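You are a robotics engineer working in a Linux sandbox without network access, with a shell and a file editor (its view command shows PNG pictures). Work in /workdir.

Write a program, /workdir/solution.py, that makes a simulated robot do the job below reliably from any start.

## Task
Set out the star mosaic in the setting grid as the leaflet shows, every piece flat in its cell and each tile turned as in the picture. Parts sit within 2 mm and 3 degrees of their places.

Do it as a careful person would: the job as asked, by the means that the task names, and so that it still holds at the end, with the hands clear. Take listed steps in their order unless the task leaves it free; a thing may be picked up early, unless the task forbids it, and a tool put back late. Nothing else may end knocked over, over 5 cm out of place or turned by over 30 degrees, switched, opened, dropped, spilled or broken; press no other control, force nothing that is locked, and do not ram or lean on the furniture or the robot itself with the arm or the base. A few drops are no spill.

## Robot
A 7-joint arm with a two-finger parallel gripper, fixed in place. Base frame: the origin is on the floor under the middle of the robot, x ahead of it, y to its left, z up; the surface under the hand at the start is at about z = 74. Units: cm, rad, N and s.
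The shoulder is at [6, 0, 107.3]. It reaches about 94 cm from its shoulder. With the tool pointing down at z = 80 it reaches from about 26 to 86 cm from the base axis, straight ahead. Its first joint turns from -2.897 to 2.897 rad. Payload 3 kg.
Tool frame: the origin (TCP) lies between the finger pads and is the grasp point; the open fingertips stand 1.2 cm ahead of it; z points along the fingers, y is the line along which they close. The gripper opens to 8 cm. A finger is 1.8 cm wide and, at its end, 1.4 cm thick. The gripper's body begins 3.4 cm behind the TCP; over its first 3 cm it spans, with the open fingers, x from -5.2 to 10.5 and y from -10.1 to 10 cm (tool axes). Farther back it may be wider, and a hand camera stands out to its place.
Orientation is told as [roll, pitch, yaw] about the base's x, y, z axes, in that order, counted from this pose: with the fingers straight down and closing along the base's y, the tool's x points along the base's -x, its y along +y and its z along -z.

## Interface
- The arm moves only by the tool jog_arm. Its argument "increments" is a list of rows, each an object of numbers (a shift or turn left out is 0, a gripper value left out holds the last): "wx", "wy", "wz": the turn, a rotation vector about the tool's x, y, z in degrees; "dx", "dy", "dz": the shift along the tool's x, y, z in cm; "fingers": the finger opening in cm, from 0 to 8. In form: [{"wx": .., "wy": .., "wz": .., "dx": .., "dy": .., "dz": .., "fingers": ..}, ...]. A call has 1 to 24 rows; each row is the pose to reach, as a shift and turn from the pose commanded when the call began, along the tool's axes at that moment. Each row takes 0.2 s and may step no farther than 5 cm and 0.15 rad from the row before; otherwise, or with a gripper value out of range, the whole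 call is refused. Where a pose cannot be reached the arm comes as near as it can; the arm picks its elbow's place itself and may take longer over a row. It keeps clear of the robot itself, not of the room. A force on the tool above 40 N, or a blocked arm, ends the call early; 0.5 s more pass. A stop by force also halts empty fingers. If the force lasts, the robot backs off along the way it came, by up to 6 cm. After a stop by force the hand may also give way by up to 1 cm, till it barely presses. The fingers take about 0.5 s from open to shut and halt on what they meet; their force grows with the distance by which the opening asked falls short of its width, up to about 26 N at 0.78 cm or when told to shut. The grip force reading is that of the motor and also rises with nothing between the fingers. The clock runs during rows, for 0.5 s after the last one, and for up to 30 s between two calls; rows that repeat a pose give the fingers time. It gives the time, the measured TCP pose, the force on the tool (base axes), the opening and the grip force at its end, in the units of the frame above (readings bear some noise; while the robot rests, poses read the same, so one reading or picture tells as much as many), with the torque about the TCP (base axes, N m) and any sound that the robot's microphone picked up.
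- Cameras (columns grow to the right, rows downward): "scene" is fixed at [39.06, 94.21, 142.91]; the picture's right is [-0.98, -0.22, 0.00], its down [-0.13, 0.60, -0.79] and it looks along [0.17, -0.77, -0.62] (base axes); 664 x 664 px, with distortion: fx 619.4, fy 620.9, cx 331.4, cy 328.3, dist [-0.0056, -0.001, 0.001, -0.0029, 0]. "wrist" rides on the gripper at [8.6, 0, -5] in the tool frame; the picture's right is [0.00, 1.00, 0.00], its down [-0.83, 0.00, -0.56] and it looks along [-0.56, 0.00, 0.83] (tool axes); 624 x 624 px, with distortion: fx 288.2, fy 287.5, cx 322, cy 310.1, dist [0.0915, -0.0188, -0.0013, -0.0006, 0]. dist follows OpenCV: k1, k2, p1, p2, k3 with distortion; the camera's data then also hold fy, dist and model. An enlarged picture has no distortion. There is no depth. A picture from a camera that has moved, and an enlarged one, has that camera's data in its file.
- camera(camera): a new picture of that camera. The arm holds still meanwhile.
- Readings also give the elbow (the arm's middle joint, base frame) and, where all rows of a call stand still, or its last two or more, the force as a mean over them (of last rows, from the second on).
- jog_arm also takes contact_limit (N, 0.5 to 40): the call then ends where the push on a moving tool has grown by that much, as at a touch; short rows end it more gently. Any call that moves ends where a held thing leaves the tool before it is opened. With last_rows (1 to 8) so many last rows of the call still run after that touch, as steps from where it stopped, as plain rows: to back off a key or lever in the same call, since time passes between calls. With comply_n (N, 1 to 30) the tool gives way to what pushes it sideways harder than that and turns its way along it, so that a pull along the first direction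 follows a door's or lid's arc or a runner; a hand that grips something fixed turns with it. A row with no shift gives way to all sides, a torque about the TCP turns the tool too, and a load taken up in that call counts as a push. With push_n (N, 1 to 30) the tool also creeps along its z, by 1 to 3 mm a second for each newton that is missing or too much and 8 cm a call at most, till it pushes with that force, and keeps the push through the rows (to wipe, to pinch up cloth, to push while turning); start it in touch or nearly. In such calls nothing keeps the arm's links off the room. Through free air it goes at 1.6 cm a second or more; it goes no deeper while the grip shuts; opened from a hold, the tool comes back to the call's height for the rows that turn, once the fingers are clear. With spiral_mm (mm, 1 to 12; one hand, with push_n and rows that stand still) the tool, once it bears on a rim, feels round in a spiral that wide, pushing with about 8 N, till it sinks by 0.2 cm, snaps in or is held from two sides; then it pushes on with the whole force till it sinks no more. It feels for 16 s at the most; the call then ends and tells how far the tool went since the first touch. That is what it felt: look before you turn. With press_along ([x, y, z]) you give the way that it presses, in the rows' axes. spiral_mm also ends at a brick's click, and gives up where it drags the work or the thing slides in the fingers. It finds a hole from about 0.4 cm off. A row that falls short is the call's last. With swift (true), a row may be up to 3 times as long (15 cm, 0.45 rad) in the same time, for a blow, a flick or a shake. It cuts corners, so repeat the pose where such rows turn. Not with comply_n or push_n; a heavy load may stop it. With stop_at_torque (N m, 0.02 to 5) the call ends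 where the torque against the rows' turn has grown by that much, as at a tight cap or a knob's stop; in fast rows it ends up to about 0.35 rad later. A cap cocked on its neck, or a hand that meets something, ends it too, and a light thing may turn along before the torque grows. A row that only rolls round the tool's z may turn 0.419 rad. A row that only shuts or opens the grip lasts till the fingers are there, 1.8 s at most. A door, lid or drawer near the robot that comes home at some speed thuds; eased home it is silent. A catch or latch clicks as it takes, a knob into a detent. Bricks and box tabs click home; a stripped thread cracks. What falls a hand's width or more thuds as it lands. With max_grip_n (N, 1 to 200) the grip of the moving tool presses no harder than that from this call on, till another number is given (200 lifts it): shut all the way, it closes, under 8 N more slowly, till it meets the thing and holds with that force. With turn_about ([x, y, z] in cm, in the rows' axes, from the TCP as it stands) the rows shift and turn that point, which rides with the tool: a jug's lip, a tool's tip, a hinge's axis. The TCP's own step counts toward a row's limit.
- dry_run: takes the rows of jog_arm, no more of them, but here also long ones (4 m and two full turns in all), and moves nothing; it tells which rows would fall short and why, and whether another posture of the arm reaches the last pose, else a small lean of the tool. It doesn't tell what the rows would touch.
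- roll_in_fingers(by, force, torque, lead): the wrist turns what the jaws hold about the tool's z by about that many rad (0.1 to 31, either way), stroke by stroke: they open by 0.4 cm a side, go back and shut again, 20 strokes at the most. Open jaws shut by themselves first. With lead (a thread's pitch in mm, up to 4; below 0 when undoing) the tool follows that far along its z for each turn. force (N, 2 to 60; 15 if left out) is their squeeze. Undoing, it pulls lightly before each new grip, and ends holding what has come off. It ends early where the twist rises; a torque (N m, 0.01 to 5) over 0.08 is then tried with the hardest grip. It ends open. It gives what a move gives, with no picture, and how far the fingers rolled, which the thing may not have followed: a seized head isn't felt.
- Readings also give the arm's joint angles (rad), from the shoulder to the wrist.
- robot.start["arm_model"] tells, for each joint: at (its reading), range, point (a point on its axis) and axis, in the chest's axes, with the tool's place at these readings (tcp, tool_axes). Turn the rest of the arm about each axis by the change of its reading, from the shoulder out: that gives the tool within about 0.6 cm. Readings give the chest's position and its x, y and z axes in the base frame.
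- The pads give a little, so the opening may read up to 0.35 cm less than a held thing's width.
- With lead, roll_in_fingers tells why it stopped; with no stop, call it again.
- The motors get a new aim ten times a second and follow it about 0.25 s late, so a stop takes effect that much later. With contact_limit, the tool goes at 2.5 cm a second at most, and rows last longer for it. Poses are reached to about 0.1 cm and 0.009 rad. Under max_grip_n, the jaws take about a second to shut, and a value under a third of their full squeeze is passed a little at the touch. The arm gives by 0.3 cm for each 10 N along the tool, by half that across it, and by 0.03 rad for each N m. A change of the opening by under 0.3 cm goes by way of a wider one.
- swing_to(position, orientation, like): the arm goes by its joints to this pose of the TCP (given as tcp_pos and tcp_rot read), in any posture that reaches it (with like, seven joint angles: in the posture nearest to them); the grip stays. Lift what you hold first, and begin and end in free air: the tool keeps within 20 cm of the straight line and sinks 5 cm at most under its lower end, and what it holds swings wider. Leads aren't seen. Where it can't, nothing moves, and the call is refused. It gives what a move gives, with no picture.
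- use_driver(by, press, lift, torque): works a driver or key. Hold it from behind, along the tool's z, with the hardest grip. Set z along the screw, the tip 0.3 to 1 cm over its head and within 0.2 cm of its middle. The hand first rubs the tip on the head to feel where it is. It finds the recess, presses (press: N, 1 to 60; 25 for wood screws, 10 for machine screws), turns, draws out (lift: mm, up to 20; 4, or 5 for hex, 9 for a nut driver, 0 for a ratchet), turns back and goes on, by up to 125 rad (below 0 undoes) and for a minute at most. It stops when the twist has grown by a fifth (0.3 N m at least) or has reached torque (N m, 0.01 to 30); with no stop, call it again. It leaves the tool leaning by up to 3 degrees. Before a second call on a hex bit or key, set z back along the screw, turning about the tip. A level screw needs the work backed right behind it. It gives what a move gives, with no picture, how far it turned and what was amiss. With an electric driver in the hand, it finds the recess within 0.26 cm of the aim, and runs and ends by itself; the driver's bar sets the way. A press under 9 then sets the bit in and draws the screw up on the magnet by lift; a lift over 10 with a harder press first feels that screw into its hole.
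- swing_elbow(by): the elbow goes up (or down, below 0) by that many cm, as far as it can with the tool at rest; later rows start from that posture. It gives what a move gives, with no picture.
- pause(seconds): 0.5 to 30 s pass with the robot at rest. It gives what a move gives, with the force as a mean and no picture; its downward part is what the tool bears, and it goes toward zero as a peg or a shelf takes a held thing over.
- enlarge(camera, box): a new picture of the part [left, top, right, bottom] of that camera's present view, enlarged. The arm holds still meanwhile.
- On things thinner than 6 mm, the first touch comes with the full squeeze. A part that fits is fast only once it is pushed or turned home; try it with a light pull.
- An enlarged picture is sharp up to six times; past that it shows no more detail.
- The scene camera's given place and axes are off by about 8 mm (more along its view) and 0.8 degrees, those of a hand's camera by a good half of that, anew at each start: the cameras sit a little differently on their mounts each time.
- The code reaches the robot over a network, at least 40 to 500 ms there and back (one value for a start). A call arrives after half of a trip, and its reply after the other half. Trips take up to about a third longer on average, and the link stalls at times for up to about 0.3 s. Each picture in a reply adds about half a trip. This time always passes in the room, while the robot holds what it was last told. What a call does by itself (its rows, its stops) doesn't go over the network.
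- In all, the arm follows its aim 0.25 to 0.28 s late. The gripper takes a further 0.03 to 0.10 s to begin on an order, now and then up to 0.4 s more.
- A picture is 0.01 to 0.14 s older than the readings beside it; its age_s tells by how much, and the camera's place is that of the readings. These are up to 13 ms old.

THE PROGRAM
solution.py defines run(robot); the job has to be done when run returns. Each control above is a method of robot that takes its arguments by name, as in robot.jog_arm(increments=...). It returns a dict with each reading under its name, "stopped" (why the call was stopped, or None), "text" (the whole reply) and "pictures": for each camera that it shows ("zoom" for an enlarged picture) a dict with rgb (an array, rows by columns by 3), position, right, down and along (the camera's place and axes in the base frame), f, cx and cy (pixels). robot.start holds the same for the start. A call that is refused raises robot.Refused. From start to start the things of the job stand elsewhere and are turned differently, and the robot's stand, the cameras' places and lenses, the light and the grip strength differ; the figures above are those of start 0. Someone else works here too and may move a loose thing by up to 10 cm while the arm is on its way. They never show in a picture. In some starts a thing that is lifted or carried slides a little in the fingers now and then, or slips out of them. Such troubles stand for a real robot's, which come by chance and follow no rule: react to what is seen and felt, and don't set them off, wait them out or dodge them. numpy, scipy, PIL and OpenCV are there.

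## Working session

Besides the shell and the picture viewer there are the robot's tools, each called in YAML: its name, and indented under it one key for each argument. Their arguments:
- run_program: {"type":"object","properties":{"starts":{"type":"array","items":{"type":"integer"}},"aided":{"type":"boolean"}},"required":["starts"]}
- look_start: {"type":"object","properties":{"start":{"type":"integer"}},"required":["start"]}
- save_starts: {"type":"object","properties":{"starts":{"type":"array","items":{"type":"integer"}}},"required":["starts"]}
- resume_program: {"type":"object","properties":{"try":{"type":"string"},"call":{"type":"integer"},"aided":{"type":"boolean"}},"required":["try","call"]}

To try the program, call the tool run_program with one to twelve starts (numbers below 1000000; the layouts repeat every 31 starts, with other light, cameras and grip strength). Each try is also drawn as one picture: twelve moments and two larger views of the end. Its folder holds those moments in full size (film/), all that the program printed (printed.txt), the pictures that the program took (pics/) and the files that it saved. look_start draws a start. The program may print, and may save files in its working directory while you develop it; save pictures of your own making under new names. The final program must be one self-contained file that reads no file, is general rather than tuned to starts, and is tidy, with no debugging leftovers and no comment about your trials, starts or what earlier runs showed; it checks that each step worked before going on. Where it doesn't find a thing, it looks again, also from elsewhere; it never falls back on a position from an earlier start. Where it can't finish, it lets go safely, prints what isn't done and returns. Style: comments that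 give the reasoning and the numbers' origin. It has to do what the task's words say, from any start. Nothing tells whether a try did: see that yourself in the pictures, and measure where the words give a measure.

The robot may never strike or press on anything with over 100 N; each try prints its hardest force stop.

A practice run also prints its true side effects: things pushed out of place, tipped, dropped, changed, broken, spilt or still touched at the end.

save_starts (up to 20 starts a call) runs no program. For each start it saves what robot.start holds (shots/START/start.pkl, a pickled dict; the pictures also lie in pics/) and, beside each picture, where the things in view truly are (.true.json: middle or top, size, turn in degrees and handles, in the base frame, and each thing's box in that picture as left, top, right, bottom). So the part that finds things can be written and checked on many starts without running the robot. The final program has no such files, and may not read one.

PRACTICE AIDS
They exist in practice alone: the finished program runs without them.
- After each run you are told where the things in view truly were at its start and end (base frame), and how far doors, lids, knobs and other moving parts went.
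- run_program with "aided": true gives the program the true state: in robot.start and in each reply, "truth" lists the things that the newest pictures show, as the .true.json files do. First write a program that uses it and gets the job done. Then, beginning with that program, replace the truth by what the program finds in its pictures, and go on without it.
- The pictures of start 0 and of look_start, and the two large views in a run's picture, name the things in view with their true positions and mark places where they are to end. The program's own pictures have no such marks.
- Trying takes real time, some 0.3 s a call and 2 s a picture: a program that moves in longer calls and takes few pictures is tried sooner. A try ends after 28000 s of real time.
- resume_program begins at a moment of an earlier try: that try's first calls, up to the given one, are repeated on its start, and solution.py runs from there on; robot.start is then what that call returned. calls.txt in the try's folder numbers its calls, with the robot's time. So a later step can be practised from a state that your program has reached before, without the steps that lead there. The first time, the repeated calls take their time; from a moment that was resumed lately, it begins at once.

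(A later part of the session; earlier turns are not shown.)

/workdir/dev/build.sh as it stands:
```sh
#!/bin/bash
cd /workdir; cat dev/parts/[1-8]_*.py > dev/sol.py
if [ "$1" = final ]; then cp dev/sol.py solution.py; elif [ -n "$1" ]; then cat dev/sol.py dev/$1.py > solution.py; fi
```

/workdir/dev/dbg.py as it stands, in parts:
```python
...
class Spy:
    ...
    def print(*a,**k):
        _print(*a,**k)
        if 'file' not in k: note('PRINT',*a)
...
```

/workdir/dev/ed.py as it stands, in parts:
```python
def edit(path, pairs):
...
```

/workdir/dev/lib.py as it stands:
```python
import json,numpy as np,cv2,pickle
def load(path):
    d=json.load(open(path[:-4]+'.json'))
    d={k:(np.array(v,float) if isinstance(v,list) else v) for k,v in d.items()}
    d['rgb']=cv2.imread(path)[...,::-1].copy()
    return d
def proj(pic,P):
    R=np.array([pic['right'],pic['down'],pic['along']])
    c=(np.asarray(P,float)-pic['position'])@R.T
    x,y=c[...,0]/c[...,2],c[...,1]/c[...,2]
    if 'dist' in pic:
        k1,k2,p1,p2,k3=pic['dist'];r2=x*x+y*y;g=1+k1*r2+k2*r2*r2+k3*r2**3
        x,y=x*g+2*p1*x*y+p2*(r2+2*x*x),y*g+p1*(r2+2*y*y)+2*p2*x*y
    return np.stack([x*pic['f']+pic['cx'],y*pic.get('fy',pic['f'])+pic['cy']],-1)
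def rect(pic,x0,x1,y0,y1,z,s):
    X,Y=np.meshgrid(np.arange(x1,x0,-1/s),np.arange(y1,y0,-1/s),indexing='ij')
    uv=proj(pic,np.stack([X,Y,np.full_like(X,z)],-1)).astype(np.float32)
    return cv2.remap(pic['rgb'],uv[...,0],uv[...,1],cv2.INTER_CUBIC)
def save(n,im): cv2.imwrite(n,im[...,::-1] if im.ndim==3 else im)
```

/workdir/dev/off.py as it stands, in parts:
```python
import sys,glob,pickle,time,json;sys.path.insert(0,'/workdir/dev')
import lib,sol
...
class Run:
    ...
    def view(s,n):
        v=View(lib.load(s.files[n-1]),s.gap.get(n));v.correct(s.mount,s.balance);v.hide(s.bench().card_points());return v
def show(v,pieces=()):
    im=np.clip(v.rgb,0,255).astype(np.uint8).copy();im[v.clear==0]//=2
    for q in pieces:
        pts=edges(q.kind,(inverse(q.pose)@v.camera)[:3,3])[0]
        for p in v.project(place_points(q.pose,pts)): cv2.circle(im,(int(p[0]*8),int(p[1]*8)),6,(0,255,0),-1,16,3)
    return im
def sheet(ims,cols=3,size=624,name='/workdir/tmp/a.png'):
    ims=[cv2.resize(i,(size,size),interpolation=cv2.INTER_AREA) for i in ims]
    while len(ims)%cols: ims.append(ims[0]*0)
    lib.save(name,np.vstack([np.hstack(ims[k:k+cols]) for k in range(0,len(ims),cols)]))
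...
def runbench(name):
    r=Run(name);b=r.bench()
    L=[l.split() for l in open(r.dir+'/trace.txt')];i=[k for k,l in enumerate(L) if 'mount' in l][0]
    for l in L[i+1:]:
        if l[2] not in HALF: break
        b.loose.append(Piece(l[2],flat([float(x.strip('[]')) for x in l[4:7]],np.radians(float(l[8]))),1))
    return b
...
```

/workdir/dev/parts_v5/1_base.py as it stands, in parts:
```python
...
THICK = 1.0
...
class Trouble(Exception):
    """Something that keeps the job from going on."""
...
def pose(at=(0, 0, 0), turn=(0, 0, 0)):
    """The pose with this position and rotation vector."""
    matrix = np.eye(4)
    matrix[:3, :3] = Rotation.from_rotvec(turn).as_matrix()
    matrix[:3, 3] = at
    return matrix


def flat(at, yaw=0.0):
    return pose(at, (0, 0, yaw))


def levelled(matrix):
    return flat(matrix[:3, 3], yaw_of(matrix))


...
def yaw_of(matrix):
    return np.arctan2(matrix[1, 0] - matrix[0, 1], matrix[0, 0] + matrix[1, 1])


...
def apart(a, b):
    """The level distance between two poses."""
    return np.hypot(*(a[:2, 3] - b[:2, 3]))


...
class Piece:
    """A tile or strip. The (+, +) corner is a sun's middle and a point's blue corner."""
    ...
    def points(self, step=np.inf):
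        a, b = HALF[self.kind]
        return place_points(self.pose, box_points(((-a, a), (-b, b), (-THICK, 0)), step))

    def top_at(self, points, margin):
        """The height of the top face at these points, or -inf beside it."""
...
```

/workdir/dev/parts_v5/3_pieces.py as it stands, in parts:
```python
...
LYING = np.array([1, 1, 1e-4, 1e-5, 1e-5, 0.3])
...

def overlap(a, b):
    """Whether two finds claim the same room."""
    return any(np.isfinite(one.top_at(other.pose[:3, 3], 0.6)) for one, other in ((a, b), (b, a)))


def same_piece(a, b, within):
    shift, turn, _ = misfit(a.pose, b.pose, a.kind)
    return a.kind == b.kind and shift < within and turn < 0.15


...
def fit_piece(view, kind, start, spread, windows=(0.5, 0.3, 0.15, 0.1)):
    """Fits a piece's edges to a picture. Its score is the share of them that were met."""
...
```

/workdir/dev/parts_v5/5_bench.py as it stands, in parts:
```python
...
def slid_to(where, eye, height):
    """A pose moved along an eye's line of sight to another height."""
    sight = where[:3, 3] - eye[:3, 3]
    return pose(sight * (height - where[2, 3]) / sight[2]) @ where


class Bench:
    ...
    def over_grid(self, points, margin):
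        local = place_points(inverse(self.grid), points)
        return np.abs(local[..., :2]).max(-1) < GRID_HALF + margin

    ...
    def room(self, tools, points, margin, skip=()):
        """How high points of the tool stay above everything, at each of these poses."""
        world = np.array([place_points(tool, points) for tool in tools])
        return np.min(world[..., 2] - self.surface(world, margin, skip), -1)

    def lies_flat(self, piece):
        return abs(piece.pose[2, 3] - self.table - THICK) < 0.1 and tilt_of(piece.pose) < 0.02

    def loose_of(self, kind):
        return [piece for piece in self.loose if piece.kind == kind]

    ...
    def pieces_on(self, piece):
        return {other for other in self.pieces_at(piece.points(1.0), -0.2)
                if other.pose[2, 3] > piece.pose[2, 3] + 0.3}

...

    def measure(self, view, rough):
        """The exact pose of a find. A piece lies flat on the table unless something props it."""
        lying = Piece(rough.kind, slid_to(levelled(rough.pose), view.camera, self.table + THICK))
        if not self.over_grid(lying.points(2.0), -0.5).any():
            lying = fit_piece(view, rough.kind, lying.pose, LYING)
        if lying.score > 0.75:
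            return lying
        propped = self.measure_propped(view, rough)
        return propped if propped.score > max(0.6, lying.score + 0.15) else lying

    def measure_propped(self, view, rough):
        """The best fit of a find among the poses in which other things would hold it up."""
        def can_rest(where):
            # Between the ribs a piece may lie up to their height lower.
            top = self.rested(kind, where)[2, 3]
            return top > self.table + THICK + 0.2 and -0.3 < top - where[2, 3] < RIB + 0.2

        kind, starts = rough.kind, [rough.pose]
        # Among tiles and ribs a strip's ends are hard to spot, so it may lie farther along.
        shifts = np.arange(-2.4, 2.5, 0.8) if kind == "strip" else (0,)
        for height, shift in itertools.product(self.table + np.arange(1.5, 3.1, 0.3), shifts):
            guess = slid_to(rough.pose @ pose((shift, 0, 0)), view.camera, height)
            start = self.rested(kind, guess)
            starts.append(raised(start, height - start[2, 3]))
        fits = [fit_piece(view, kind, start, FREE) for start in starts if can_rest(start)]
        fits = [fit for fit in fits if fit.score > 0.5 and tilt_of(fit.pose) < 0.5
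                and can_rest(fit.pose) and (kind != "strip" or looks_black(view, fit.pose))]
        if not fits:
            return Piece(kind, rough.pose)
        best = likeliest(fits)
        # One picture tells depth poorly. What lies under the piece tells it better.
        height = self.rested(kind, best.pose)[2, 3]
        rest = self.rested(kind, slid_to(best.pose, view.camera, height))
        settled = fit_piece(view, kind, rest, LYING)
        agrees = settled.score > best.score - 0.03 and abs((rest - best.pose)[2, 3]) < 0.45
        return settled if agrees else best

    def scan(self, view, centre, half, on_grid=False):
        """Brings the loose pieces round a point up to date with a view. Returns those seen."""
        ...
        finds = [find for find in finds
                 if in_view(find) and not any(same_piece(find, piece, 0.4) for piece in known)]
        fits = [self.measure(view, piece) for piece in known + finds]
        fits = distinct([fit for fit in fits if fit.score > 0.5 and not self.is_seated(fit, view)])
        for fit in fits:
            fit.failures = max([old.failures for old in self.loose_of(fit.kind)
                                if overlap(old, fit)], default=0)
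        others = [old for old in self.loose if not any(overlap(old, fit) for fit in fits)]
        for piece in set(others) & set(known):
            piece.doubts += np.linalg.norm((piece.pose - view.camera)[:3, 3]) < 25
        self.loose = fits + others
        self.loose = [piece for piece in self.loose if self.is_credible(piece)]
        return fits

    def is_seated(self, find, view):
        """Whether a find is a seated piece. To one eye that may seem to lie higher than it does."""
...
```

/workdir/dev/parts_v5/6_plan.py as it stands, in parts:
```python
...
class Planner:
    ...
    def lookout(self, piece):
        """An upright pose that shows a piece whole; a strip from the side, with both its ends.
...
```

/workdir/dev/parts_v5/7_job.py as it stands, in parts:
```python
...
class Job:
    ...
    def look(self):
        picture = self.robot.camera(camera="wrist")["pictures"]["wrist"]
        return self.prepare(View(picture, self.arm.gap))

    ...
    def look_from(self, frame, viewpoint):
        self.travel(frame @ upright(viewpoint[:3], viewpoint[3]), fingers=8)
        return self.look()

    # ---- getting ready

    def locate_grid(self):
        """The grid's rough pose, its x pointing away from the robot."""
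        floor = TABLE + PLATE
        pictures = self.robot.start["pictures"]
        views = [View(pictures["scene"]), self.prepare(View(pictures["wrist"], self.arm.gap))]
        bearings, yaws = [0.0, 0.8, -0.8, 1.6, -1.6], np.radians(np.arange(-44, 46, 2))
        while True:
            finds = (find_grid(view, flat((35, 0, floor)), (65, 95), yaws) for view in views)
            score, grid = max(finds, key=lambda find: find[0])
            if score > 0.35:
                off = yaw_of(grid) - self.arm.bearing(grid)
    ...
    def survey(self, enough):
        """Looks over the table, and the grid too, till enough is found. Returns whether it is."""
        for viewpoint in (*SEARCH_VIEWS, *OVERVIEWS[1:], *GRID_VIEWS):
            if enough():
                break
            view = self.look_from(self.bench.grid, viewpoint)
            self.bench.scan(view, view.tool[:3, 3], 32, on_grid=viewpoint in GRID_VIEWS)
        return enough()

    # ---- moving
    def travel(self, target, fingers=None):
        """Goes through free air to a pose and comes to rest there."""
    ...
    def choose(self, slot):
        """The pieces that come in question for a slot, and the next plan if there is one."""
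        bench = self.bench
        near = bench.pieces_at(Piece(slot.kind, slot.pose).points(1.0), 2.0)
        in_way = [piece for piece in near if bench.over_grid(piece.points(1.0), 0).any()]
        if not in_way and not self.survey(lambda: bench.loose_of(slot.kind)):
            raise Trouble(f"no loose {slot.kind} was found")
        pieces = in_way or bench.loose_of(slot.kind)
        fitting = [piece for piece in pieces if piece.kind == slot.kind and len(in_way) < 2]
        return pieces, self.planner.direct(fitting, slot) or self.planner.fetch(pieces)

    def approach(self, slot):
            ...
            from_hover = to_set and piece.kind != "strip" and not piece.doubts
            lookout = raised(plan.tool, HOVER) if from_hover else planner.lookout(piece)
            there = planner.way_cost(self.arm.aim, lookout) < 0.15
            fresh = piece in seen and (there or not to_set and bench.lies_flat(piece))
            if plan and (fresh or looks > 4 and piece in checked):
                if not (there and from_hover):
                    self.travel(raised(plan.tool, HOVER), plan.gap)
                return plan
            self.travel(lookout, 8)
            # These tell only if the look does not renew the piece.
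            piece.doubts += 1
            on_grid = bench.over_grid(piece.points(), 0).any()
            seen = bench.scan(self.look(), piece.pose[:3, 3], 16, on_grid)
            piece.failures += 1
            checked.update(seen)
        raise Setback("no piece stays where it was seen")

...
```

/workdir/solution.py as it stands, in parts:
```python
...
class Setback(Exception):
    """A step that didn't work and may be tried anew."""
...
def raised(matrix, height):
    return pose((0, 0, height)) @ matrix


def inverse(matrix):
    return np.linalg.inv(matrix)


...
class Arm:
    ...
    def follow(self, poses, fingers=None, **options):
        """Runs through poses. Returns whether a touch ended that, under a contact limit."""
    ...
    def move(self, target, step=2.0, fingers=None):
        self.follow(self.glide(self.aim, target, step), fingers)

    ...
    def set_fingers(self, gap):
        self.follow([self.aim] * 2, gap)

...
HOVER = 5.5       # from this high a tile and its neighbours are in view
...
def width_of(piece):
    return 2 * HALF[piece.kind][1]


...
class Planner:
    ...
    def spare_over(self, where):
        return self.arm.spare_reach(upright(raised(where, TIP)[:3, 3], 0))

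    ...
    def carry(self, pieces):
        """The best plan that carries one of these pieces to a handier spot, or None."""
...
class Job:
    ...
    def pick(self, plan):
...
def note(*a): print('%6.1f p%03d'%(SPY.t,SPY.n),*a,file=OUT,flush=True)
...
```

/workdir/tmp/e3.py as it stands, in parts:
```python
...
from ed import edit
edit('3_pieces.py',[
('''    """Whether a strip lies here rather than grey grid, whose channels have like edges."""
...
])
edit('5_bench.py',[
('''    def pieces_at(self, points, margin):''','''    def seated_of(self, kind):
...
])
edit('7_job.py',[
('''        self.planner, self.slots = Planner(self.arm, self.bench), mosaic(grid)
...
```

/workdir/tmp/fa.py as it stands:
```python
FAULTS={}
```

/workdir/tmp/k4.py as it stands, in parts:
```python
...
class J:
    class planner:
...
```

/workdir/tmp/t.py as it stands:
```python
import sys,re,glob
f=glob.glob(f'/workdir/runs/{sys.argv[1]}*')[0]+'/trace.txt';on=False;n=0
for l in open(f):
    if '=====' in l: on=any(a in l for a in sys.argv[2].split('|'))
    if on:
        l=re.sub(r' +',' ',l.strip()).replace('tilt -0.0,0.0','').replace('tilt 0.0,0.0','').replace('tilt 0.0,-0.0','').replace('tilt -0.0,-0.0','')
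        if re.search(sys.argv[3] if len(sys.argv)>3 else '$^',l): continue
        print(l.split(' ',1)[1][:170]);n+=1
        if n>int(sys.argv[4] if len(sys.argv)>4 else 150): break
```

```bash
cd /workdir; cat > tmp/e1.py <<'EOF'
import sys;sys.path.insert(0,'/workdir/dev')
from ed import edit
edit('3_pieces.py',[(('def overlap(a, b):','def same_piece'),'''def overlap(a, b):
    """Whether two finds claim the same room. A clear find may lie on a piece of another kind."""
    under, top = sorted((a, b), key=lambda piece: piece.pose[2, 3])
    if a.kind != b.kind and top.score > 0.8 and top.pose[2, 3] > under.pose[2, 3] + 0.3:
        return False
    return any(np.isfinite(one.top_at(other.pose[:3, 3], 0.6)) for one, other in ((a, b), (b, a)))


''')])
edit('5_bench.py',[(('    def measure(self, view, rough):','    def measure_propped'),'''    def measure(self, view, rough):
        """The exact pose of a find. A piece lies flat on the table unless something props it."""
        def lying_at(height):
            piece = Piece(rough.kind, slid_to(levelled(rough.pose), view.camera, height))
            if self.over_grid(piece.points(2.0), -0.5).any():
                return piece
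            return fit_piece(view, rough.kind, piece.pose, LYING)

        lying = lying_at(self.table + THICK)
        if lying.score > 0.75:
            return lying
        propped = self.measure_propped(view, rough)
        if rough.kind != "strip" and propped.score < 0.85:
            stacked = lying_at(self.table + 2 * THICK)   # a tile may wholly hide what it lies on
            propped = stacked if stacked.score > 0.85 else propped
        return propped if propped.score > max(0.6, lying.score + 0.15) else lying

'''),
('''        for piece in set(others) & set(known):
            piece.doubts += np.linalg.norm((piece.pose - view.camera)[:3, 3]) < 25
        self.loose = fits + others
''','''        self.loose = fits + others
        for piece in set(others) & set(known):
            near = np.linalg.norm((piece.pose - view.camera)[:3, 3]) < 25
            piece.doubts += near and not self.pieces_on(piece)
''')])
edit('7_job.py',[('''        return self.look()

    # ---- getting ready
''','''        return self.look()

    def look_at(self, piece, lookout):
        """Looks at a loose piece from close by. Returns the pieces that were seen there."""
        self.travel(lookout, 8)
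        # Doubts and failures tell only if the look does not renew the piece.
        piece.doubts += 1
        on_grid = self.bench.over_grid(piece.points(), 0).any()
        seen = self.bench.scan(self.look(), piece.pose[:3, 3], 16, on_grid)
        piece.failures += 1
        return seen

    # ---- getting ready
'''),
(('''            self.travel(lookout, 8)
            # These tell only''','''            checked.update(seen)'''),'''            seen = self.look_at(piece, lookout)
'''),
('''        """Looks over the table, and the grid too, till enough is found. Returns whether it is."""
''','''        """Looks over the table, and the grid too, till enough is found."""
'''),
('''        return enough()
''','''
    def search(self, kind):
        """Looks for a loose piece of a kind: all over the table, then under the other pieces."""
        bench = self.bench
        self.survey(lambda: bench.loose_of(kind))
        others = sorted(bench.loose, key=lambda piece: piece.score)
        while not bench.loose_of(kind):
            if not others:
                raise Trouble(f"no loose {kind} was found")
            # Only a close look tells that a piece lies on something, which may be the missing one.
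            piece = others.pop(0)
            for seen in self.look_at(piece, self.planner.lookout(piece)):
                if not bench.lies_flat(seen) and not bench.over_grid(seen.points(), 0).any():
                    under = flat((*seen.pose[:2, 3], bench.table + THICK), yaw_of(seen.pose))
                    bench.loose.append(Piece(kind, under))
'''),
('''        if not in_way and not self.survey(lambda: bench.loose_of(slot.kind)):
            raise Trouble(f"no loose {slot.kind} was found")
''','''        if not in_way:
            self.search(slot.kind)
''')])
EOF
python tmp/e1.py; dev/build.sh
cat > tmp/st1.py <<'EOF'
import sys;sys.path.insert(0,'/workdir/dev')
from off import *
r=Run('018_start70')
def P(b): return ' '.join('%s%.2f@%.1f,%.1f,%.1f(d%d)'%(p.kind[:2],p.score,*p.pose[:3,3],p.doubts) for p in b.loose if np.hypot(*(p.pose[:2,3]-(66,30)))<5)
scans=[e for e in r.log if e[0]=='scan']
b=runbench('018_start70')
b.loose=[p for p in b.loose if not(p.kind=='diamond' and apart(p.pose,flat((72.7,30.2,0)))<1)]
for e in scans:
    if e[1]>=25:
        b.scan(r.view(e[1]),*e[2]); print(e[1],P(b))
print('fresh')
for e in scans:
    if e[1] in (25,34,35,36,58,59,64,65,68,70):
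        b=r.bench();b.scan(r.view(e[1]),*e[2]); print(e[1],P(b))
EOF
python tmp/st1.py
```

```text
25 di1.00@65.2,29.9,76.2(d0) po1.00@66.1,29.7,75.0(d0)
26 di1.00@65.2,29.9,76.2(d0) po1.00@66.1,29.7,75.0(d0)
27 di1.00@65.2,29.9,76.2(d0) po1.00@66.1,29.7,75.0(d0)
30 di1.00@65.2,29.9,76.2(d0) po1.00@66.1,29.7,75.0(d0)
31 di1.00@65.2,29.9,76.2(d0) po1.00@66.1,29.7,75.0(d0)
34 di1.00@65.2,29.9,76.2(d0) po1.00@66.1,29.7,75.0(d0)
35 di1.00@65.2,29.9,76.2(d0) po1.00@66.1,29.7,75.0(d0)
36 di1.00@65.5,29.9,76.0(d0) po1.00@66.1,29.7,75.0(d0)
37 di1.00@65.5,29.9,76.0(d0) po1.00@66.1,29.7,75.0(d0)
40 di1.00@65.5,29.9,76.0(d0) po1.00@66.1,29.7,75.0(d0)
43 di1.00@65.5,29.9,76.0(d0) po1.00@66.1,29.7,75.0(d0)
46 di1.00@65.5,29.9,76.0(d0) po1.00@66.1,29.7,75.0(d0)
49 di1.00@65.5,29.9,76.0(d0) po1.00@66.1,29.7,75.0(d0)
52 di1.00@65.5,29.9,76.0(d0) po1.00@66.1,29.7,75.0(d0)
55 di1.00@65.5,29.9,76.0(d0) po1.00@66.1,29.7,75.0(d0)
58 di1.00@65.5,29.9,76.0(d0) po1.00@66.1,29.7,75.0(d0)
59 di1.00@65.4,29.9,76.0(d0) po1.00@66.1,29.7,75.0(d0)
60 di1.00@65.4,29.9,76.0(d0) po1.00@66.1,29.7,75.0(d0)
61 di1.00@65.4,29.9,76.0(d0) po1.00@66.1,29.7,75.0(d0)
62 di1.00@65.4,29.9,76.0(d0) po1.00@66.1,29.7,75.0(d0)
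63 di1.00@65.4,29.9,76.0(d0) po1.00@66.1,29.7,75.0(d0)
64 di1.00@65.5,29.9,76.0(d0) po1.00@66.1,29.7,75.0(d0)
65 di1.00@65.5,29.9,76.0(d0) po1.00@66.1,29.7,75.0(d0)
66 di1.00@65.5,29.9,76.0(d0) po1.00@66.1,29.7,75.0(d0)
67 di1.00@65.5,29.9,76.0(d0) po1.00@66.1,29.7,75.0(d0)
68 di1.00@65.5,29.7,76.0(d0) po1.00@66.1,29.7,75.0(d0)
69 di1.00@65.5,29.7,76.0(d0) po1.00@66.1,29.7,75.0(d0)
70 di1.00@65.6,29.8,76.0(d0) po1.00@66.1,29.7,75.0(d0)
fresh
25 di0.96@65.5,29.9,76.0(d0)
34 
35 
36 di1.00@65.5,29.9,76.0(d0)
58 
59 di1.00@65.4,29.9,76.0(d0)
64 di1.00@65.5,29.9,76.0(d0)
65 di1.00@65.5,29.9,76.0(d0)
68 di1.00@65.5,29.7,76.0(d0)
70 di1.00@65.6,29.8,76.0(d0)
```

```bash
cd /workdir; cat > dev/faults2.py <<'EOF'
_adv=Job.advance
def advance(self,slot):
    f=STACKS.pop(len(self.bench.seated),None)
    if not f: return _adv(self,slot)
    note('FAULT',f)
    top,under,dx,dy,turn,forget=f
    b,pl=self.bench,self.planner
    plan=pl.carry([p for p in b.loose_of(top) if b.lies_flat(p)])
    if not plan: return
    self.look_at(plan.piece,pl.lookout(plan.piece))
    plan=pl.carry([min(b.loose_of(top),key=lambda p:apart(p.pose,plan.piece.pose))])
    c=[p for p in b.loose_of(under) if plan and p is not plan.piece and pl.spare_over(p.pose)>4 and not b.pieces_on(p) and b.lies_flat(p)]
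    if not c: return
    u=min(c,key=lambda p:apart(p.pose,plan.piece.pose))
    self.travel(raised(plan.tool,HOVER),plan.gap);self.pick(plan)
    g=flat(u.pose[:3,3]+(dx,dy,0),yaw_of(plan.piece.pose)+np.radians(turn))
    self.travel(raised(g,THICK+1.5)@inverse(self.held))
    self.arm.set_fingers(width_of(self.carried)+1.0);self.arm.follow([self.arm.aim]*2);self.arm.move(raised(self.arm.aim,1),fingers=0.2)
    if forget: b.loose.remove(u)
    raise Setback('injected slip')
Job.advance=advance
EOF
echo "STACKS={1:('diamond','point',0.3,0.2,10,True),5:('diamond','point',2.7,0.5,0,False),7:('strip','point',0.5,0.3,0,False),12:('strip','strip',0.3,0.2,25,False)}" > tmp/fa.py; dev/build.sh dbg; cat tmp/fa.py dev/faults2.py >> solution.py
```

```text
(no output)
```

run_program:
  starts: [72,73,74,76]
  aided: true

```text
start 72: the program ran to its end; ended at 1560 s after 696 calls; force stops 0; side effects: none; picture: runs/019_start72/film.png
truly, at the start (base frame, cm): sun mosaic tile middle [45.3, 30.4, 74.5], turned -2.0 degrees; point mosaic tile middle [49.8, -19.2, 74.5], turned 62.0 degrees; point mosaic tile middle [64.1, 29.2, 74.5], turned 99.0 degrees; diamond mosaic tile middle [79.7, 38.8, 74.5], turned -92.0 degrees; border strip middle [69.5, 55.3, 74.5], turned 14.0 degrees; sun mosaic tile middle [64.1, -8.6, 74.5], turned -24.0 degrees; point mosaic tile middle [57.5, 37.8, 74.5], turned 70.0 degrees; point mosaic tile middle [46.1, 0.8, 74.5], turned -164.0 degrees; diamond mosaic tile middle [45.7, 21.0, 74.5], turned 22.0 degrees; border strip middle [57.5, 46.5, 74.5], turned 5.0 degrees; sun mosaic tile middle [81.9, 30.8, 74.5], turned 88.0 degrees; point mosaic tile middle [81.5, -10.5, 74.5], turned -161.0 degrees; point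 mosaic tile middle [58.1, -19.9, 74.5], turned 81.0 degrees; diamond mosaic tile middle [72.0, -11.5, 74.5], turned -85.0 degrees; border strip middle [61.1, -27.5, 74.5], turned 2.0 degrees; sun mosaic tile middle [83.3, -19.9, 74.5], turned 62.0 degrees
truly, at the end (base frame, cm): sun mosaic tile middle [70.8, 12.6, 75.3], turned 0.0 degrees; point mosaic tile middle [70.8, 17.8, 75.3], turned 90.0 degrees; point mosaic tile middle [65.6, 2.2, 75.3], turned -90.0 degrees; diamond mosaic tile middle [76.0, 2.2, 75.3], turned -90.0 degrees; border strip middle [69.5, 55.3, 74.5], turned 14.0 degrees; sun mosaic tile middle [65.6, 12.6, 75.3], turned 90.0 degrees; point mosaic tile middle [60.4, 12.6, 75.3], turned -180.0 degrees; point mosaic tile middle [60.4, 7.4, 75.3], turned 90.0 degrees; diamond mosaic tile middle [60.4, 2.2, 75.3], turned 0.0 degrees; border strip middle [60.2, -27.1, 75.5], turned 56.0 degrees; sun mosaic tile middle [65.6, 7.4, 75.3], turned 180.0 degrees; point mosaic tile middle [70.8, 2.2, 75.3], turned 180.0 degrees; point mosaic tile middle [76.0, 7.4, 75.3], turned 0.0 degrees; diamond mosaic tile middle [76.0, 17.8, 75.3], turned -90.0 degrees; border strip middle [59.6, -26.6, 74.5], turned 1.0 degrees; sun mosaic tile middle [70.8, 7.4, 75.3], turned -90.0 degrees
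step 2, sun 2: injected slip
step 3, point 2: injected slip
step 3, point 4: injected slip
step 5, diamond 1: injected slip
step 6, strip 2: a finger met something beside the piece
step 6, strip 2: a finger met something beside the piece
step 6, strip 2: a finger met something beside the piece
step 6, strip 2: a finger met something beside the piece
step 6, strip 2: a finger met something beside the piece
step 6, strip 2: a finger met something beside the piece
step 6, strip 2: a finger met something beside the piece
step 6, strip 2: a finger met something beside the piece
step 6, strip 2: a finger met something beside the piece
step 6, strip 2: a finger met something beside the piece
step 6, strip 2: a finger met something beside the piece
step 6, strip 2: a finger met something beside the piece
step 6, strip 2: a finger met something beside the piece
step 6, strip 2: a finger met something beside the piece
step 6, strip 2: a finger met something beside the piece
step 6, strip 2: a finger met something beside the piece
Not done (Trouble('step 6, strip 2 did not succeed')): step 6, strip 2; step 6, strip 3; step 6, strip 4
robot time 1559.8 cpu 182 pics 126

start 73: the program ran to its end; ended at 1137 s after 486 calls; force stops 0; side effects: none; picture: runs/019_start73/film.png
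truly, at the start (base frame, cm): sun mosaic tile middle [49.0, 29.2, 74.5], turned -9.0 degrees; point mosaic tile middle [55.4, -20.8, 74.5], turned 54.0 degrees; point mosaic tile middle [65.2, 29.8, 74.5], turned 84.0 degrees; diamond mosaic tile middle [81.5, 37.8, 74.5], turned -95.0 degrees; border strip middle [62.1, 54.2, 74.5], turned -20.0 degrees; sun mosaic tile middle [66.2, -10.1, 74.5], turned -12.0 degrees; point mosaic tile middle [56.9, 39.6, 74.5], turned 86.0 degrees; point mosaic tile middle [54.1, -8.8, 74.5], turned 173.0 degrees; diamond mosaic tile middle [49.0, 20.8, 74.5], turned -37.0 degrees; border strip middle [74.4, 43.8, 74.5], turned 2.0 degrees; sun mosaic tile middle [80.2, 30.0, 74.5], turned 92.0 degrees; point mosaic tile middle [81.1, -10.8, 74.5], turned -173.0 degrees; point mosaic tile middle [63.6, -17.0, 74.5], turned 91.0 degrees; diamond mosaic tile middle [73.5, -10.0, 74.5], turned -89.0 degrees; border strip middle [74.7, -24.5, 74.5], turned 4.0 degrees; sun mosaic tile middle [90.9, -17.2, 74.5], turned 66.0 degrees
truly, at the end (base frame, cm): sun mosaic tile middle [70.8, 12.6, 75.3], turned 0.0 degrees; point mosaic tile middle [55.4, -20.8, 74.5], turned 54.0 degrees; point mosaic tile middle [60.4, 12.6, 75.3], turned -180.0 degrees; diamond mosaic tile middle [81.5, 37.8, 74.5], turned -95.0 degrees; border strip middle [62.1, 54.2, 74.5], turned -20.0 degrees; sun mosaic tile middle [65.6, 12.6, 75.3], turned 90.0 degrees; point mosaic tile middle [60.4, 7.4, 75.3], turned 90.0 degrees; point mosaic tile middle [65.6, 17.8, 75.3], turned 0.0 degrees; diamond mosaic tile middle [49.0, 20.8, 74.5], turned -37.0 degrees; border strip middle [55.9, -20.4, 75.5], turned -2.0 degrees; sun mosaic tile middle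 [65.6, 7.4, 75.3], turned -180.0 degrees; point mosaic tile middle [70.8, 2.2, 75.3], turned 180.0 degrees; point mosaic tile middle [70.8, 17.8, 75.3], turned 90.0 degrees; diamond mosaic tile middle [71.5, -13.7, 74.5], turned -93.0 degrees; border strip middle [74.7, -24.5, 74.5], turned 4.0 degrees; sun mosaic tile middle [70.8, 7.4, 75.3], turned -90.0 degrees
step 2, sun 2: injected slip
step 2, sun 2: stopped in row 20: the held thing left the tool; the commanded pose is now the measured one
step 2, sun 4: stopped in row 15: the held thing left the tool; the commanded pose is now the measured one
step 3, point 2: injected slip
step 3, point 4: injected slip
Not done (Trouble('no loose point was found')): step 4, point 4; step 5, diamond 1; step 5, diamond 2; step 5, diamond 3; step 5, diamond 4; step 6, strip 1; step 6, strip 2; step 6, strip 3; step 6, strip 4
robot time 1137.3 cpu 246 pics 106

start 74: the program ran to its end; ended at 1248 s after 556 calls; force stops 1, the hardest at 40 N; side effects: none; picture: runs/019_start74/film.png
truly, at the start (base frame, cm): sun mosaic tile middle [46.9, 28.6, 74.5], turned 3.0 degrees; point mosaic tile middle [47.3, -18.8, 74.5], turned 95.0 degrees; point mosaic tile middle [65.7, 30.8, 74.5], turned 89.0 degrees; diamond mosaic tile middle [82.9, 39.1, 74.5], turned -83.0 degrees; border strip middle [60.4, 52.4, 74.5], turned 6.0 degrees; sun mosaic tile middle [65.7, -7.9, 74.5], turned 7.0 degrees; point mosaic tile middle [57.1, 41.6, 74.5], turned 103.0 degrees; point mosaic tile middle [56.6, -9.1, 74.5], turned 157.0 degrees; diamond mosaic tile middle [46.6, 19.3, 74.5], turned 29.0 degrees; border strip middle [75.1, 46.5, 74.5], turned 1.0 degrees; sun mosaic tile middle [79.8, 32.0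, 74.5], turned 93.0 degrees; point mosaic tile middle [80.8, -8.3, 74.5], turned -149.0 degrees; point mosaic tile middle [57.1, -19.4, 74.5], turned 104.0 degrees; diamond mosaic tile middle [73.1, -10.4, 74.5], turned -87.0 degrees; border strip middle [66.2, -26.7, 74.5], turned -7.0 degrees; sun mosaic tile middle [83.2, -20.7, 74.5], turned 104.0 degrees
truly, at the end (base frame, cm): sun mosaic tile middle [70.8, 12.6, 75.3], turned 0.0 degrees; point mosaic tile middle [60.4, 12.6, 75.3], turned 180.0 degrees; point mosaic tile middle [65.6, 2.2, 75.3], turned -90.0 degrees; diamond mosaic tile middle [60.4, 2.2, 75.3], turned -90.0 degrees; border strip middle [58.5, -12.3, 75.5], turned 31.0 degrees; sun mosaic tile middle [65.6, 12.7, 75.3], turned 90.0 degrees; point mosaic tile middle [76.0, 7.4, 75.3], turned 0.0 degrees; point mosaic tile middle [60.4, 7.4, 75.3], turned 90.0 degrees; diamond mosaic tile middle [76.0, 17.8, 75.3], turned 1.0 degrees; border strip middle [75.1, 46.5, 74.5], turned 1.0 degrees; sun mosaic tile middle [65.6, 7.4, 75.3], turned -180.0 degrees; point mosaic tile middle [70.8, 2.2, 75.3], turned 180.0 degrees; point mosaic tile middle [70.8, 17.8, 75.3], turned 90.0 degrees; diamond mosaic tile middle [84.7, -7.7, 74.5], turned -74.0 degrees; border strip middle [58.3, -12.7, 74.5], turned -7.0 degrees; sun mosaic tile middle [70.8, 7.5, 75.3], turned -90.0 degrees
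step 2, sun 2: injected slip
step 3, point 2: injected slip
step 3, point 4: injected slip
step 4, point 3: stopped in row 1: the force on the tool passed its limit at 40 N (the readings are from after the stop); the commanded pose is now the measured one
step 5, diamond 1: injected slip
step 5, diamond 1: stopped in row 5: the held thing left the tool; the commanded pose is now the measured one
Not done (Trouble('no loose diamond was found')): step 5, diamond 4; step 6, strip 1; step 6, strip 2; step 6, strip 3; step 6, strip 4
robot time 1247.6 cpu 149 pics 108

start 76: the program ran to its end; ended at 1634 s after 759 calls; force stops 0; side effects: none; picture: runs/019_start76/film.png
truly, at the start (base frame, cm): sun mosaic tile middle [45.3, 29.4, 74.5], turned -36.0 degrees; point mosaic tile middle [48.1, -5.2, 74.5], turned 93.0 degrees; point mosaic tile middle [65.9, 31.0, 74.5], turned 58.0 degrees; diamond mosaic tile middle [82.9, 39.7, 74.5], turned -119.0 degrees; border strip middle [58.0, 52.9, 74.5], turned 1.0 degrees; sun mosaic tile middle [64.5, -9.4, 74.5], turned 9.0 degrees; point mosaic tile middle [62.2, 38.3, 74.5], turned 88.0 degrees; point mosaic tile middle [56.7, -14.8, 74.5], turned -172.0 degrees; diamond mosaic tile middle [53.9, 33.9, 74.5], turned 0.0 degrees; border strip middle [70.4, 46.0, 74.5], turned 3.0 degrees; sun mosaic tile middle [81.0, 30.3, 74.5], turned 115.0 degrees; point mosaic tile middle [80.7, -11.7, 74.5], turned 179.0 degrees; point mosaic tile middle [64.8, -19.2, 74.5], turned 79.0 degrees; diamond mosaic tile middle [73.3, -9.6, 74.5], turned -87.0 degrees; border strip middle [68.9, -27.0, 74.5], turned -5.0 degrees; sun mosaic tile middle [92.4, -14.1, 74.5], turned 64.0 degrees
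truly, at the end (base frame, cm): sun mosaic tile middle [70.8, 12.6, 75.3], turned 0.0 degrees; point mosaic tile middle [60.4, 7.4, 75.3], turned 90.0 degrees; point mosaic tile middle [65.6, 2.2, 75.3], turned -90.0 degrees; diamond mosaic tile middle [76.0, 2.2, 75.3], turned -180.0 degrees; border strip middle [68.2, -1.5, 75.3], turned 0.0 degrees; sun mosaic tile middle [65.6, 12.6, 75.3], turned 90.0 degrees; point mosaic tile middle [70.8, 2.2, 75.3], turned 180.0 degrees; point mosaic tile middle [65.6, 17.8, 75.3], turned 0.0 degrees; diamond mosaic tile middle [76.0, 17.8, 75.3], turned 0.0 degrees; border strip middle [79.7, 10.0, 75.3], turned -90.0 degrees; sun mosaic tile middle [65.6, 7.4, 75.3], turned 180.0 degrees; point mosaic tile middle [70.8, 17.8, 75.3], turned 90.0 degrees; point mosaic tile middle [60.4, 12.6, 75.3], turned -180.0 degrees; diamond mosaic tile middle [60.4, 2.2, 75.3], turned -90.0 degrees; border strip middle [68.2, 21.5, 75.3], turned 0.0 degrees; sun mosaic tile middle [70.8, 7.4, 75.3], turned -90.0 degrees
step 2, sun 2: injected slip
step 2, sun 2: a finger met something beside the piece
step 3, point 2: injected slip
step 3, point 4: injected slip
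step 5, diamond 1: injected slip
step 6, strip 2: a finger met something beside the piece
step 6, strip 2: a finger met something beside the piece
step 6, strip 2: a finger met something beside the piece
step 6, strip 2: a finger met something beside the piece
step 6, strip 2: a finger met something beside the piece
step 6, strip 2: a finger met something beside the piece
step 6, strip 2: a finger met something beside the piece
step 6, strip 2: a finger met something beside the piece
step 6, strip 2: a finger met something beside the piece
step 6, strip 2: a finger met something beside the piece
step 6, strip 2: a finger met something beside the piece
The mosaic is set out.
robot time 1634.3 cpu 191 pics 134
```

```bash
cd /workdir; python tmp/t.py 019_start72 "diamond 1|strip" "TRUE|down|held|inspect|proud" 70; echo; python tmp/t.py 019_start73 "point 4" "TRUE|down|held|inspect|proud" 70
```

```text
p077 ===== step 5, diamond 1
p077 FAULT ('strip', 'strip', 0.3, 0.2, 25, False)
p078 scan 8 st0.99@57,46,75.0
p078 PRINT step 5, diamond 1: injected slip
p078 RECOVER
p079 scan 7 st1.00@70,-36,75.0 st0.92@60,-27,75.0
p080 scan 7 di0.99@72,-12,75.0
p080 plan set diamond 0.99 [72.02 -11.58 75.04] yaw 5.7  | grasp [72.02 -11.58 75.64] yaw 5.7  gap 6.0
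p092 ===== step 6, strip 1
p093 scan 3 st0.89@70,-36,75.0
p093 plan set strip 0.89 [70.16 -35.73 75.04] yaw 167.2  | grasp [68.39 -35.33 75.64] yaw -12.8  gap 3.0
p095 ===== step 6, strip 2
p096 scan 2 st0.86@60,-27,75.0
p096 plan set strip 0.86 [59.86 -26.95 75.04] yaw 1.7  | grasp [58.06 -27.00 75.64] yaw 1.7  gap 3.0
p096 PRINT step 6, strip 2: a finger met something beside the piece
p096 RECOVER
p097 scan 2 st0.93@60,-27,75.0
p098 scan 2 st0.95@60,-27,75.0
p098 plan set strip 0.95 [59.87 -26.94 75.04] yaw 1.6  | grasp [58.06 -26.99 75.64] yaw 1.6  gap 3.0
p098 PRINT step 6, strip 2: a finger met something beside the piece
p098 RECOVER
p099 scan 2 st0.93@60,-27,75.0
p100 scan 2 st0.94@60,-27,75.0
p100 plan set strip 0.94 [59.85 -26.91 75.04] yaw 1.5  | grasp [58.04 -26.96 75.64] yaw 1.5  gap 3.0
p100 PRINT step 6, strip 2: a finger met something beside the piece
p100 RECOVER
p101 scan 2 st0.92@60,-27,75.0
p102 scan 2 st0.95@60,-27,75.0
p102 plan set strip 0.95 [59.85 -26.91 75.04] yaw 1.6  | grasp [58.04 -26.96 75.64] yaw 1.6  gap 3.0
p102 PRINT step 6, strip 2: a finger met something beside the piece
p102 RECOVER
p103 scan 2 st0.92@60,-27,75.0
p104 scan 2 st0.96@60,-27,75.0
p104 plan set strip 0.96 [59.79 -26.85 75.04] yaw 1.5  | grasp [57.98 -26.90 75.64] yaw 1.5  gap 3.0
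p104 PRINT step 6, strip 2: a finger met something beside the piece
p104 RECOVER
p105 scan 2 st0.94@60,-27,75.0
p106 scan 2 st0.96@60,-27,75.0
p106 plan set strip 0.96 [59.82 -26.86 75.04] yaw 1.4  | grasp [58.02 -26.91 75.64] yaw 1.4  gap 3.0
p106 PRINT step 6, strip 2: a finger met something beside the piece
p106 RECOVER
p107 scan 2 st0.93@60,-27,75.0
p108 scan 2 st0.95@60,-27,75.0
p108 plan set strip 0.95 [59.83 -26.87 75.04] yaw 1.5  | grasp [58.03 -26.91 75.64] yaw 1.5  gap 3.0
p108 PRINT step 6, strip 2: a finger met something beside the piece
p108 RECOVER
p109 scan 2 st0.94@60,-27,75.0
p110 scan 2 st0.96@60,-27,75.0
p110 plan set strip 0.96 [59.81 -26.86 75.04] yaw 1.5  | grasp [58.00 -26.91 75.64] yaw 1.5  gap 3.0
p110 PRINT step 6, strip 2: a finger met something beside the piece
p110 RECOVER
p111 scan 2 st0.92@60,-27,75.0
p112 scan 2 st0.96@60,-27,75.0
p112 plan set strip 0.96 [59.79 -26.84 75.04] yaw 1.4  | grasp [57.99 -26.89 75.64] yaw 1.4  gap 3.0
p112 PRINT step 6, strip 2: a finger met something beside the piece
p112 RECOVER
p113 scan 2 st0.92@60,-27,75.0
p114 scan 2 st0.97@60,-27,75.0
p114 plan set strip 0.97 [59.74 -26.83 75.04] yaw 1.4  | grasp [57.93 -26.88 75.64] yaw 1.4  gap 3.0
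p114 PRINT step 6, strip 2: a finger met something beside the piece
p114 RECOVER
p115 scan 2 st0.92@60,-27,75.0
p116 scan 2 st0.96@60,-27,75.0
p116 plan set strip 0.96 [59.77 -26.82 75.04] yaw 1.4  | grasp [57.96 -26.87 75.64] yaw 1.4  gap 3.0
p116 PRINT step 6, strip 2: a finger met something beside the piece
p116 RECOVER
p117 scan 2 st0.91@60,-27,75.0
p118 scan 2 st0.97@60,-27,75.0
p118 plan set strip 0.97 [59.72 -26.79 75.04] yaw 1.4  | grasp [57.91 -26.83 75.64] yaw 1.4  gap 3.0
p118 PRINT step 6, strip 2: a finger met something beside the piece
p118 RECOVER

p042 ===== step 3, point 4
p042 FAULT ('strip', 'point', 0.5, 0.3, 0, False)
p043 scan 13 po0.91@75,37,75.0 di0.90@82,38,75.0 st0.81@74,44,75.0
p043 PRINT step 3, point 4: injected slip
p043 RECOVER
p044 scan 13 st0.89@56,-21,75.5 po0.53@63,-18,75.0
p045 scan 13
p046 scan 12
p047 scan 12 po0.84@81,-11,75.0
p047 plan set point 0.84 [81.16 -10.87 75.04] yaw 6.5  | grasp [81.16 -10.87 75.64] yaw 6.5  gap 6.0
p049 NUDGE from [0.07 0.02 0.34] yaw 0.1 tilt 5.6,-1.3
p083 ===== step 4, point 4
p083 SURVEY
p084 scan 8 di1.00@61,36,75.0 di0.96@82,38,75.0 st0.71@62,54,75.0
p085 scan 8 st1.00@62,54,75.0 di0.94@49,21,75.0 di0.94@61,36,75.0
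p086 scan 8 di0.97@49,21,75.0 di0.87@61,36,75.0
p087 scan 8 st1.00@75,-25,75.0 st1.00@70,-34,75.0 di0.95@72,-14,75.0
p088 scan 8 st0.99@70,-34,75.0 st0.99@75,-25,75.0 di0.92@72,-14,75.0
p089 scan 8 di0.99@72,-14,75.0
p090 scan 8 di0.95@61,36,75.0 di0.82@49,21,75.0
p091 scan 8 di0.96@82,38,75.0 di0.96@61,36,75.0 st0.88@62,54,75.0 di0.87@49,21,75.0
p092 scan 8 di0.92@72,-14,75.0 st0.88@75,-25,75.0 st0.74@70,-34,75.0
p093 scan 9 st0.80@68,-2,75.8
p094 scan 10 st0.66@68,21,76.1
p095 scan 10 di0.91@71,-14,75.0 st0.84@68,-1,76.1
p096 scan 10 di0.98@49,21,75.0 di0.98@61,36,75.0
p097 scan 9
p098 scan 8
p099 scan 8 st0.82@70,-34,75.0
p100 scan 7
p101 scan 7 di0.99@72,-14,75.0 st0.60@75,-24,75.0
p102 scan 7 st0.85@62,54,75.0
p103 scan 7 di0.96@72,-14,75.0
p104 scan 7 di0.93@82,38,75.0
p105 scan 7 di0.98@61,36,75.0
p106 scan 7 di0.97@49,21,75.0
p106 PRINT Not done (Trouble('no loose point was found')): step 4, point 4; step 5, diamond 1; step 5, diamond 2; step 5, diamond 3; step 5, diamond 4; step 6, strip 1; s
```

```bash
cd /workdir; python tmp/t.py 019_start74 "diamond" "TRUE|down|held|inspect|proud" 70; echo; python tmp/t.py 019_start76 "diamond 1|strip 1|strip 2" "TRUE|down|held|inspect|proud" 90
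```

```text
p078 ===== step 5, diamond 1
p078 FAULT ('strip', 'strip', 0.3, 0.2, 25, False)
p079 scan 7 st0.88@60,53,75.0
p079 PRINT step 5, diamond 1: injected slip
p079 RECOVER
p080 scan 6 st0.91@58,-13,75.0
p081 scan 6 di0.97@47,19,75.0 di0.87@57,30,75.0
p081 plan set diamond 0.97 [46.52 19.27 75.03] yaw 29.7  | grasp [46.52 19.27 75.63] yaw 29.7  gap 6.0
p081 RECOVER
p082 scan 6 di0.96@46,19,75.0 di0.89@57,30,75.0
p083 scan 6 di0.95@47,19,75.0
p083 plan set diamond 0.95 [46.51 19.32 75.03] yaw 29.9  | grasp [46.51 19.32 75.63] yaw 29.9  gap 6.0
p085 ===== step 5, diamond 2
p086 scan 5 di0.83@57,30,75.0
p086 plan set diamond 0.83 [56.64 30.19 75.03] yaw 25.5  | grasp [56.64 30.19 75.63] yaw 115.5  gap 6.0
p088 ===== step 5, diamond 3
p089 scan 4 st1.00@75,47,75.0 di0.97@83,39,75.0
p089 plan slide diamond 0.97 [82.76 39.13 75.03] yaw 7.7  | grasp [82.04 39.39 76.93] yaw 4.1 tilt 21.0,17.7 gap 0.5 | goal [72.85 37.80 75.03] yaw 7.7 
p090 scan 4 di0.94@73,38,75.0
p090 plan set diamond 0.94 [72.75 37.74 75.03] yaw 7.4  | grasp [72.75 37.74 75.63] yaw 97.4  gap 6.0
p092 ===== step 5, diamond 4
p092 SURVEY
p093 scan 3 st0.94@75,47,75.0
p094 scan 3 st1.00@75,47,75.0
p095 scan 3 st0.90@58,-13,75.0
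p096 scan 3 st1.00@70,-33,75.0 st0.83@58,-13,75.0
p097 scan 3 st0.98@70,-33,75.0
p098 scan 3 st0.84@58,-13,75.0
p099 scan 3 st0.96@75,47,75.0
p100 scan 3 st0.97@75,47,75.0
p101 scan 3 st1.00@70,-33,75.0 st0.77@58,-13,75.0
p102 scan 3
p103 scan 3
p104 scan 3
p105 scan 3
p106 scan 3 st0.57@58,-13,75.0
p107 scan 3 st1.00@75,47,75.0
p108 scan 3 st0.92@70,-33,75.0
p108 PRINT Not done (Trouble('no loose diamond was found')): step 5, diamond 4; step 6, strip 1; step 6, strip 2; step 6, strip 3; step 6, strip 4

p076 ===== step 5, diamond 1
p076 FAULT ('strip', 'strip', 0.3, 0.2, 25, False)
p077 scan 8 st1.00@58,53,75.0
p077 PRINT step 5, diamond 1: injected slip
p077 RECOVER
p078 scan 7 st1.00@81,-33,75.0 st0.88@66,-27,75.0
p079 scan 7 di1.00@54,34,75.0 di0.99@49,26,75.0
p079 plan set diamond 1.00 [53.84 33.93 75.03] yaw 0.3  | grasp [53.84 33.93 75.63] yaw 0.3  gap 6.0
p091 ===== step 6, strip 1
p092 scan 3 st0.96@70,46,75.0
p092 plan set strip 0.96 [70.44 46.04 75.03] yaw 3.3  | grasp [68.98 45.95 75.63] yaw 3.3  gap 3.0
p094 ===== step 6, strip 2
p095 scan 2 st0.92@66,-27,75.0
p095 plan set strip 0.92 [65.91 -26.59 75.03] yaw 174.8  | grasp [64.45 -26.46 75.63] yaw -5.2  gap 3.0
p095 PRINT step 6, strip 2: a finger met something beside the piece
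p095 RECOVER
p096 scan 2 st0.87@66,-26,75.0
p097 scan 2 st0.92@66,-27,75.0
p097 plan set strip 0.92 [65.88 -26.53 75.03] yaw 174.7  | grasp [64.42 -26.40 75.63] yaw -5.3  gap 3.0
p097 PRINT step 6, strip 2: a finger met something beside the piece
p097 RECOVER
p098 scan 2 st0.88@66,-26,75.0
p099 scan 2 st0.93@66,-26,75.0
p099 plan set strip 0.93 [65.81 -26.43 75.03] yaw 174.6  | grasp [64.35 -26.29 75.63] yaw -5.4  gap 3.0
p099 PRINT step 6, strip 2: a finger met something beside the piece
p099 RECOVER
p100 scan 2 st0.88@66,-26,75.0
p101 scan 2 st0.94@66,-26,75.0
p101 plan set strip 0.94 [65.71 -26.40 75.03] yaw 174.6  | grasp [64.25 -26.26 75.63] yaw -5.4  gap 3.0
p101 PRINT step 6, strip 2: a finger met something beside the piece
p101 RECOVER
p102 scan 2 st0.89@66,-26,75.0
p103 scan 2 st0.94@66,-26,75.0
p103 plan set strip 0.94 [65.76 -26.38 75.03] yaw 174.6  | grasp [64.31 -26.24 75.63] yaw -5.4  gap 3.0
p103 PRINT step 6, strip 2: a finger met something beside the piece
p103 RECOVER
p104 scan 2 st0.89@66,-26,75.0
p105 scan 2 st0.94@66,-26,75.0
p105 plan set strip 0.94 [65.76 -26.38 75.03] yaw 174.6  | grasp [64.30 -26.24 75.63] yaw -5.4  gap 3.0
p105 PRINT step 6, strip 2: a finger met something beside the piece
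p105 RECOVER
p106 scan 2 st0.89@66,-26,75.0
p107 scan 2 st0.94@66,-26,75.0
p107 plan set strip 0.94 [65.76 -26.38 75.03] yaw 174.5  | grasp [64.30 -26.24 75.63] yaw -5.5  gap 3.0
p107 PRINT step 6, strip 2: a finger met something beside the piece
p107 RECOVER
p108 scan 2 st0.88@66,-26,75.0
p109 scan 2 st0.95@66,-26,75.0
p109 plan set strip 0.95 [65.82 -26.38 75.03] yaw 174.6  | grasp [64.36 -26.24 75.63] yaw -5.4  gap 3.0
p109 PRINT step 6, strip 2: a finger met something beside the piece
p109 RECOVER
p110 scan 2 st0.89@66,-26,75.0
p111 scan 2 st0.95@66,-26,75.0
p111 plan set strip 0.95 [65.77 -26.37 75.03] yaw 174.6  | grasp [64.31 -26.23 75.63] yaw -5.4  gap 3.0
p111 PRINT step 6, strip 2: a finger met something beside the piece
p111 RECOVER
p112 scan 2 st0.88@66,-26,75.0
p113 scan 2 st0.94@66,-26,75.0
p113 plan set strip 0.94 [65.78 -26.36 75.03] yaw 174.6  | grasp [64.32 -26.22 75.63] yaw -5.4  gap 3.0
p113 PRINT step 6, strip 2: a finger met something beside the piece
p113 RECOVER
p114 scan 2 st0.88@66,-26,75.0
p115 scan 2 st0.95@66,-26,75.0
p115 plan set strip 0.95 [65.80 -26.33 75.03] yaw 174.5  | grasp [64.34 -26.19 75.63] yaw -5.5  gap 3.0
p115 PRINT step 6, strip 2: a finger met something beside the piece
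p115 RECOVER
p116 scan 2 st0.92@66,-25,76.0
p117 scan 2
p118 scan 2 st0.90@66,-26,75.0
p119 scan 2 st0.81@66,-26,75.0
p119 plan set strip 0.81 [65.78 -26.26 75.03] yaw 174.7  | grasp [64.33 -26.12 75.63] yaw -5.3  gap 3.0
```

```bash
cd /workdir; cat > tmp/k8.py <<'EOF'
import sys;sys.path.insert(0,'/workdir/dev')
from off import *
ims=[]
for a in sys.argv[1:]:
    name,n=a.split(':');r=Run(name);n=int(n)
    P=[Piece(k,p,s) for e in r.log if e[0]=='scan' and e[1]==n for k,p,s in e[3]]
    ims.append(show(r.view(n),P))
sheet(ims,min(3,len(ims)),624)
EOF
python tmp/k8.py 019_start72:79 019_start72:96 019_start76:78 019_start73:44 019_start73:45 019_start73:86 019_start74:80 019_start74:96 019_start74:98
```

```text
(no output)
```

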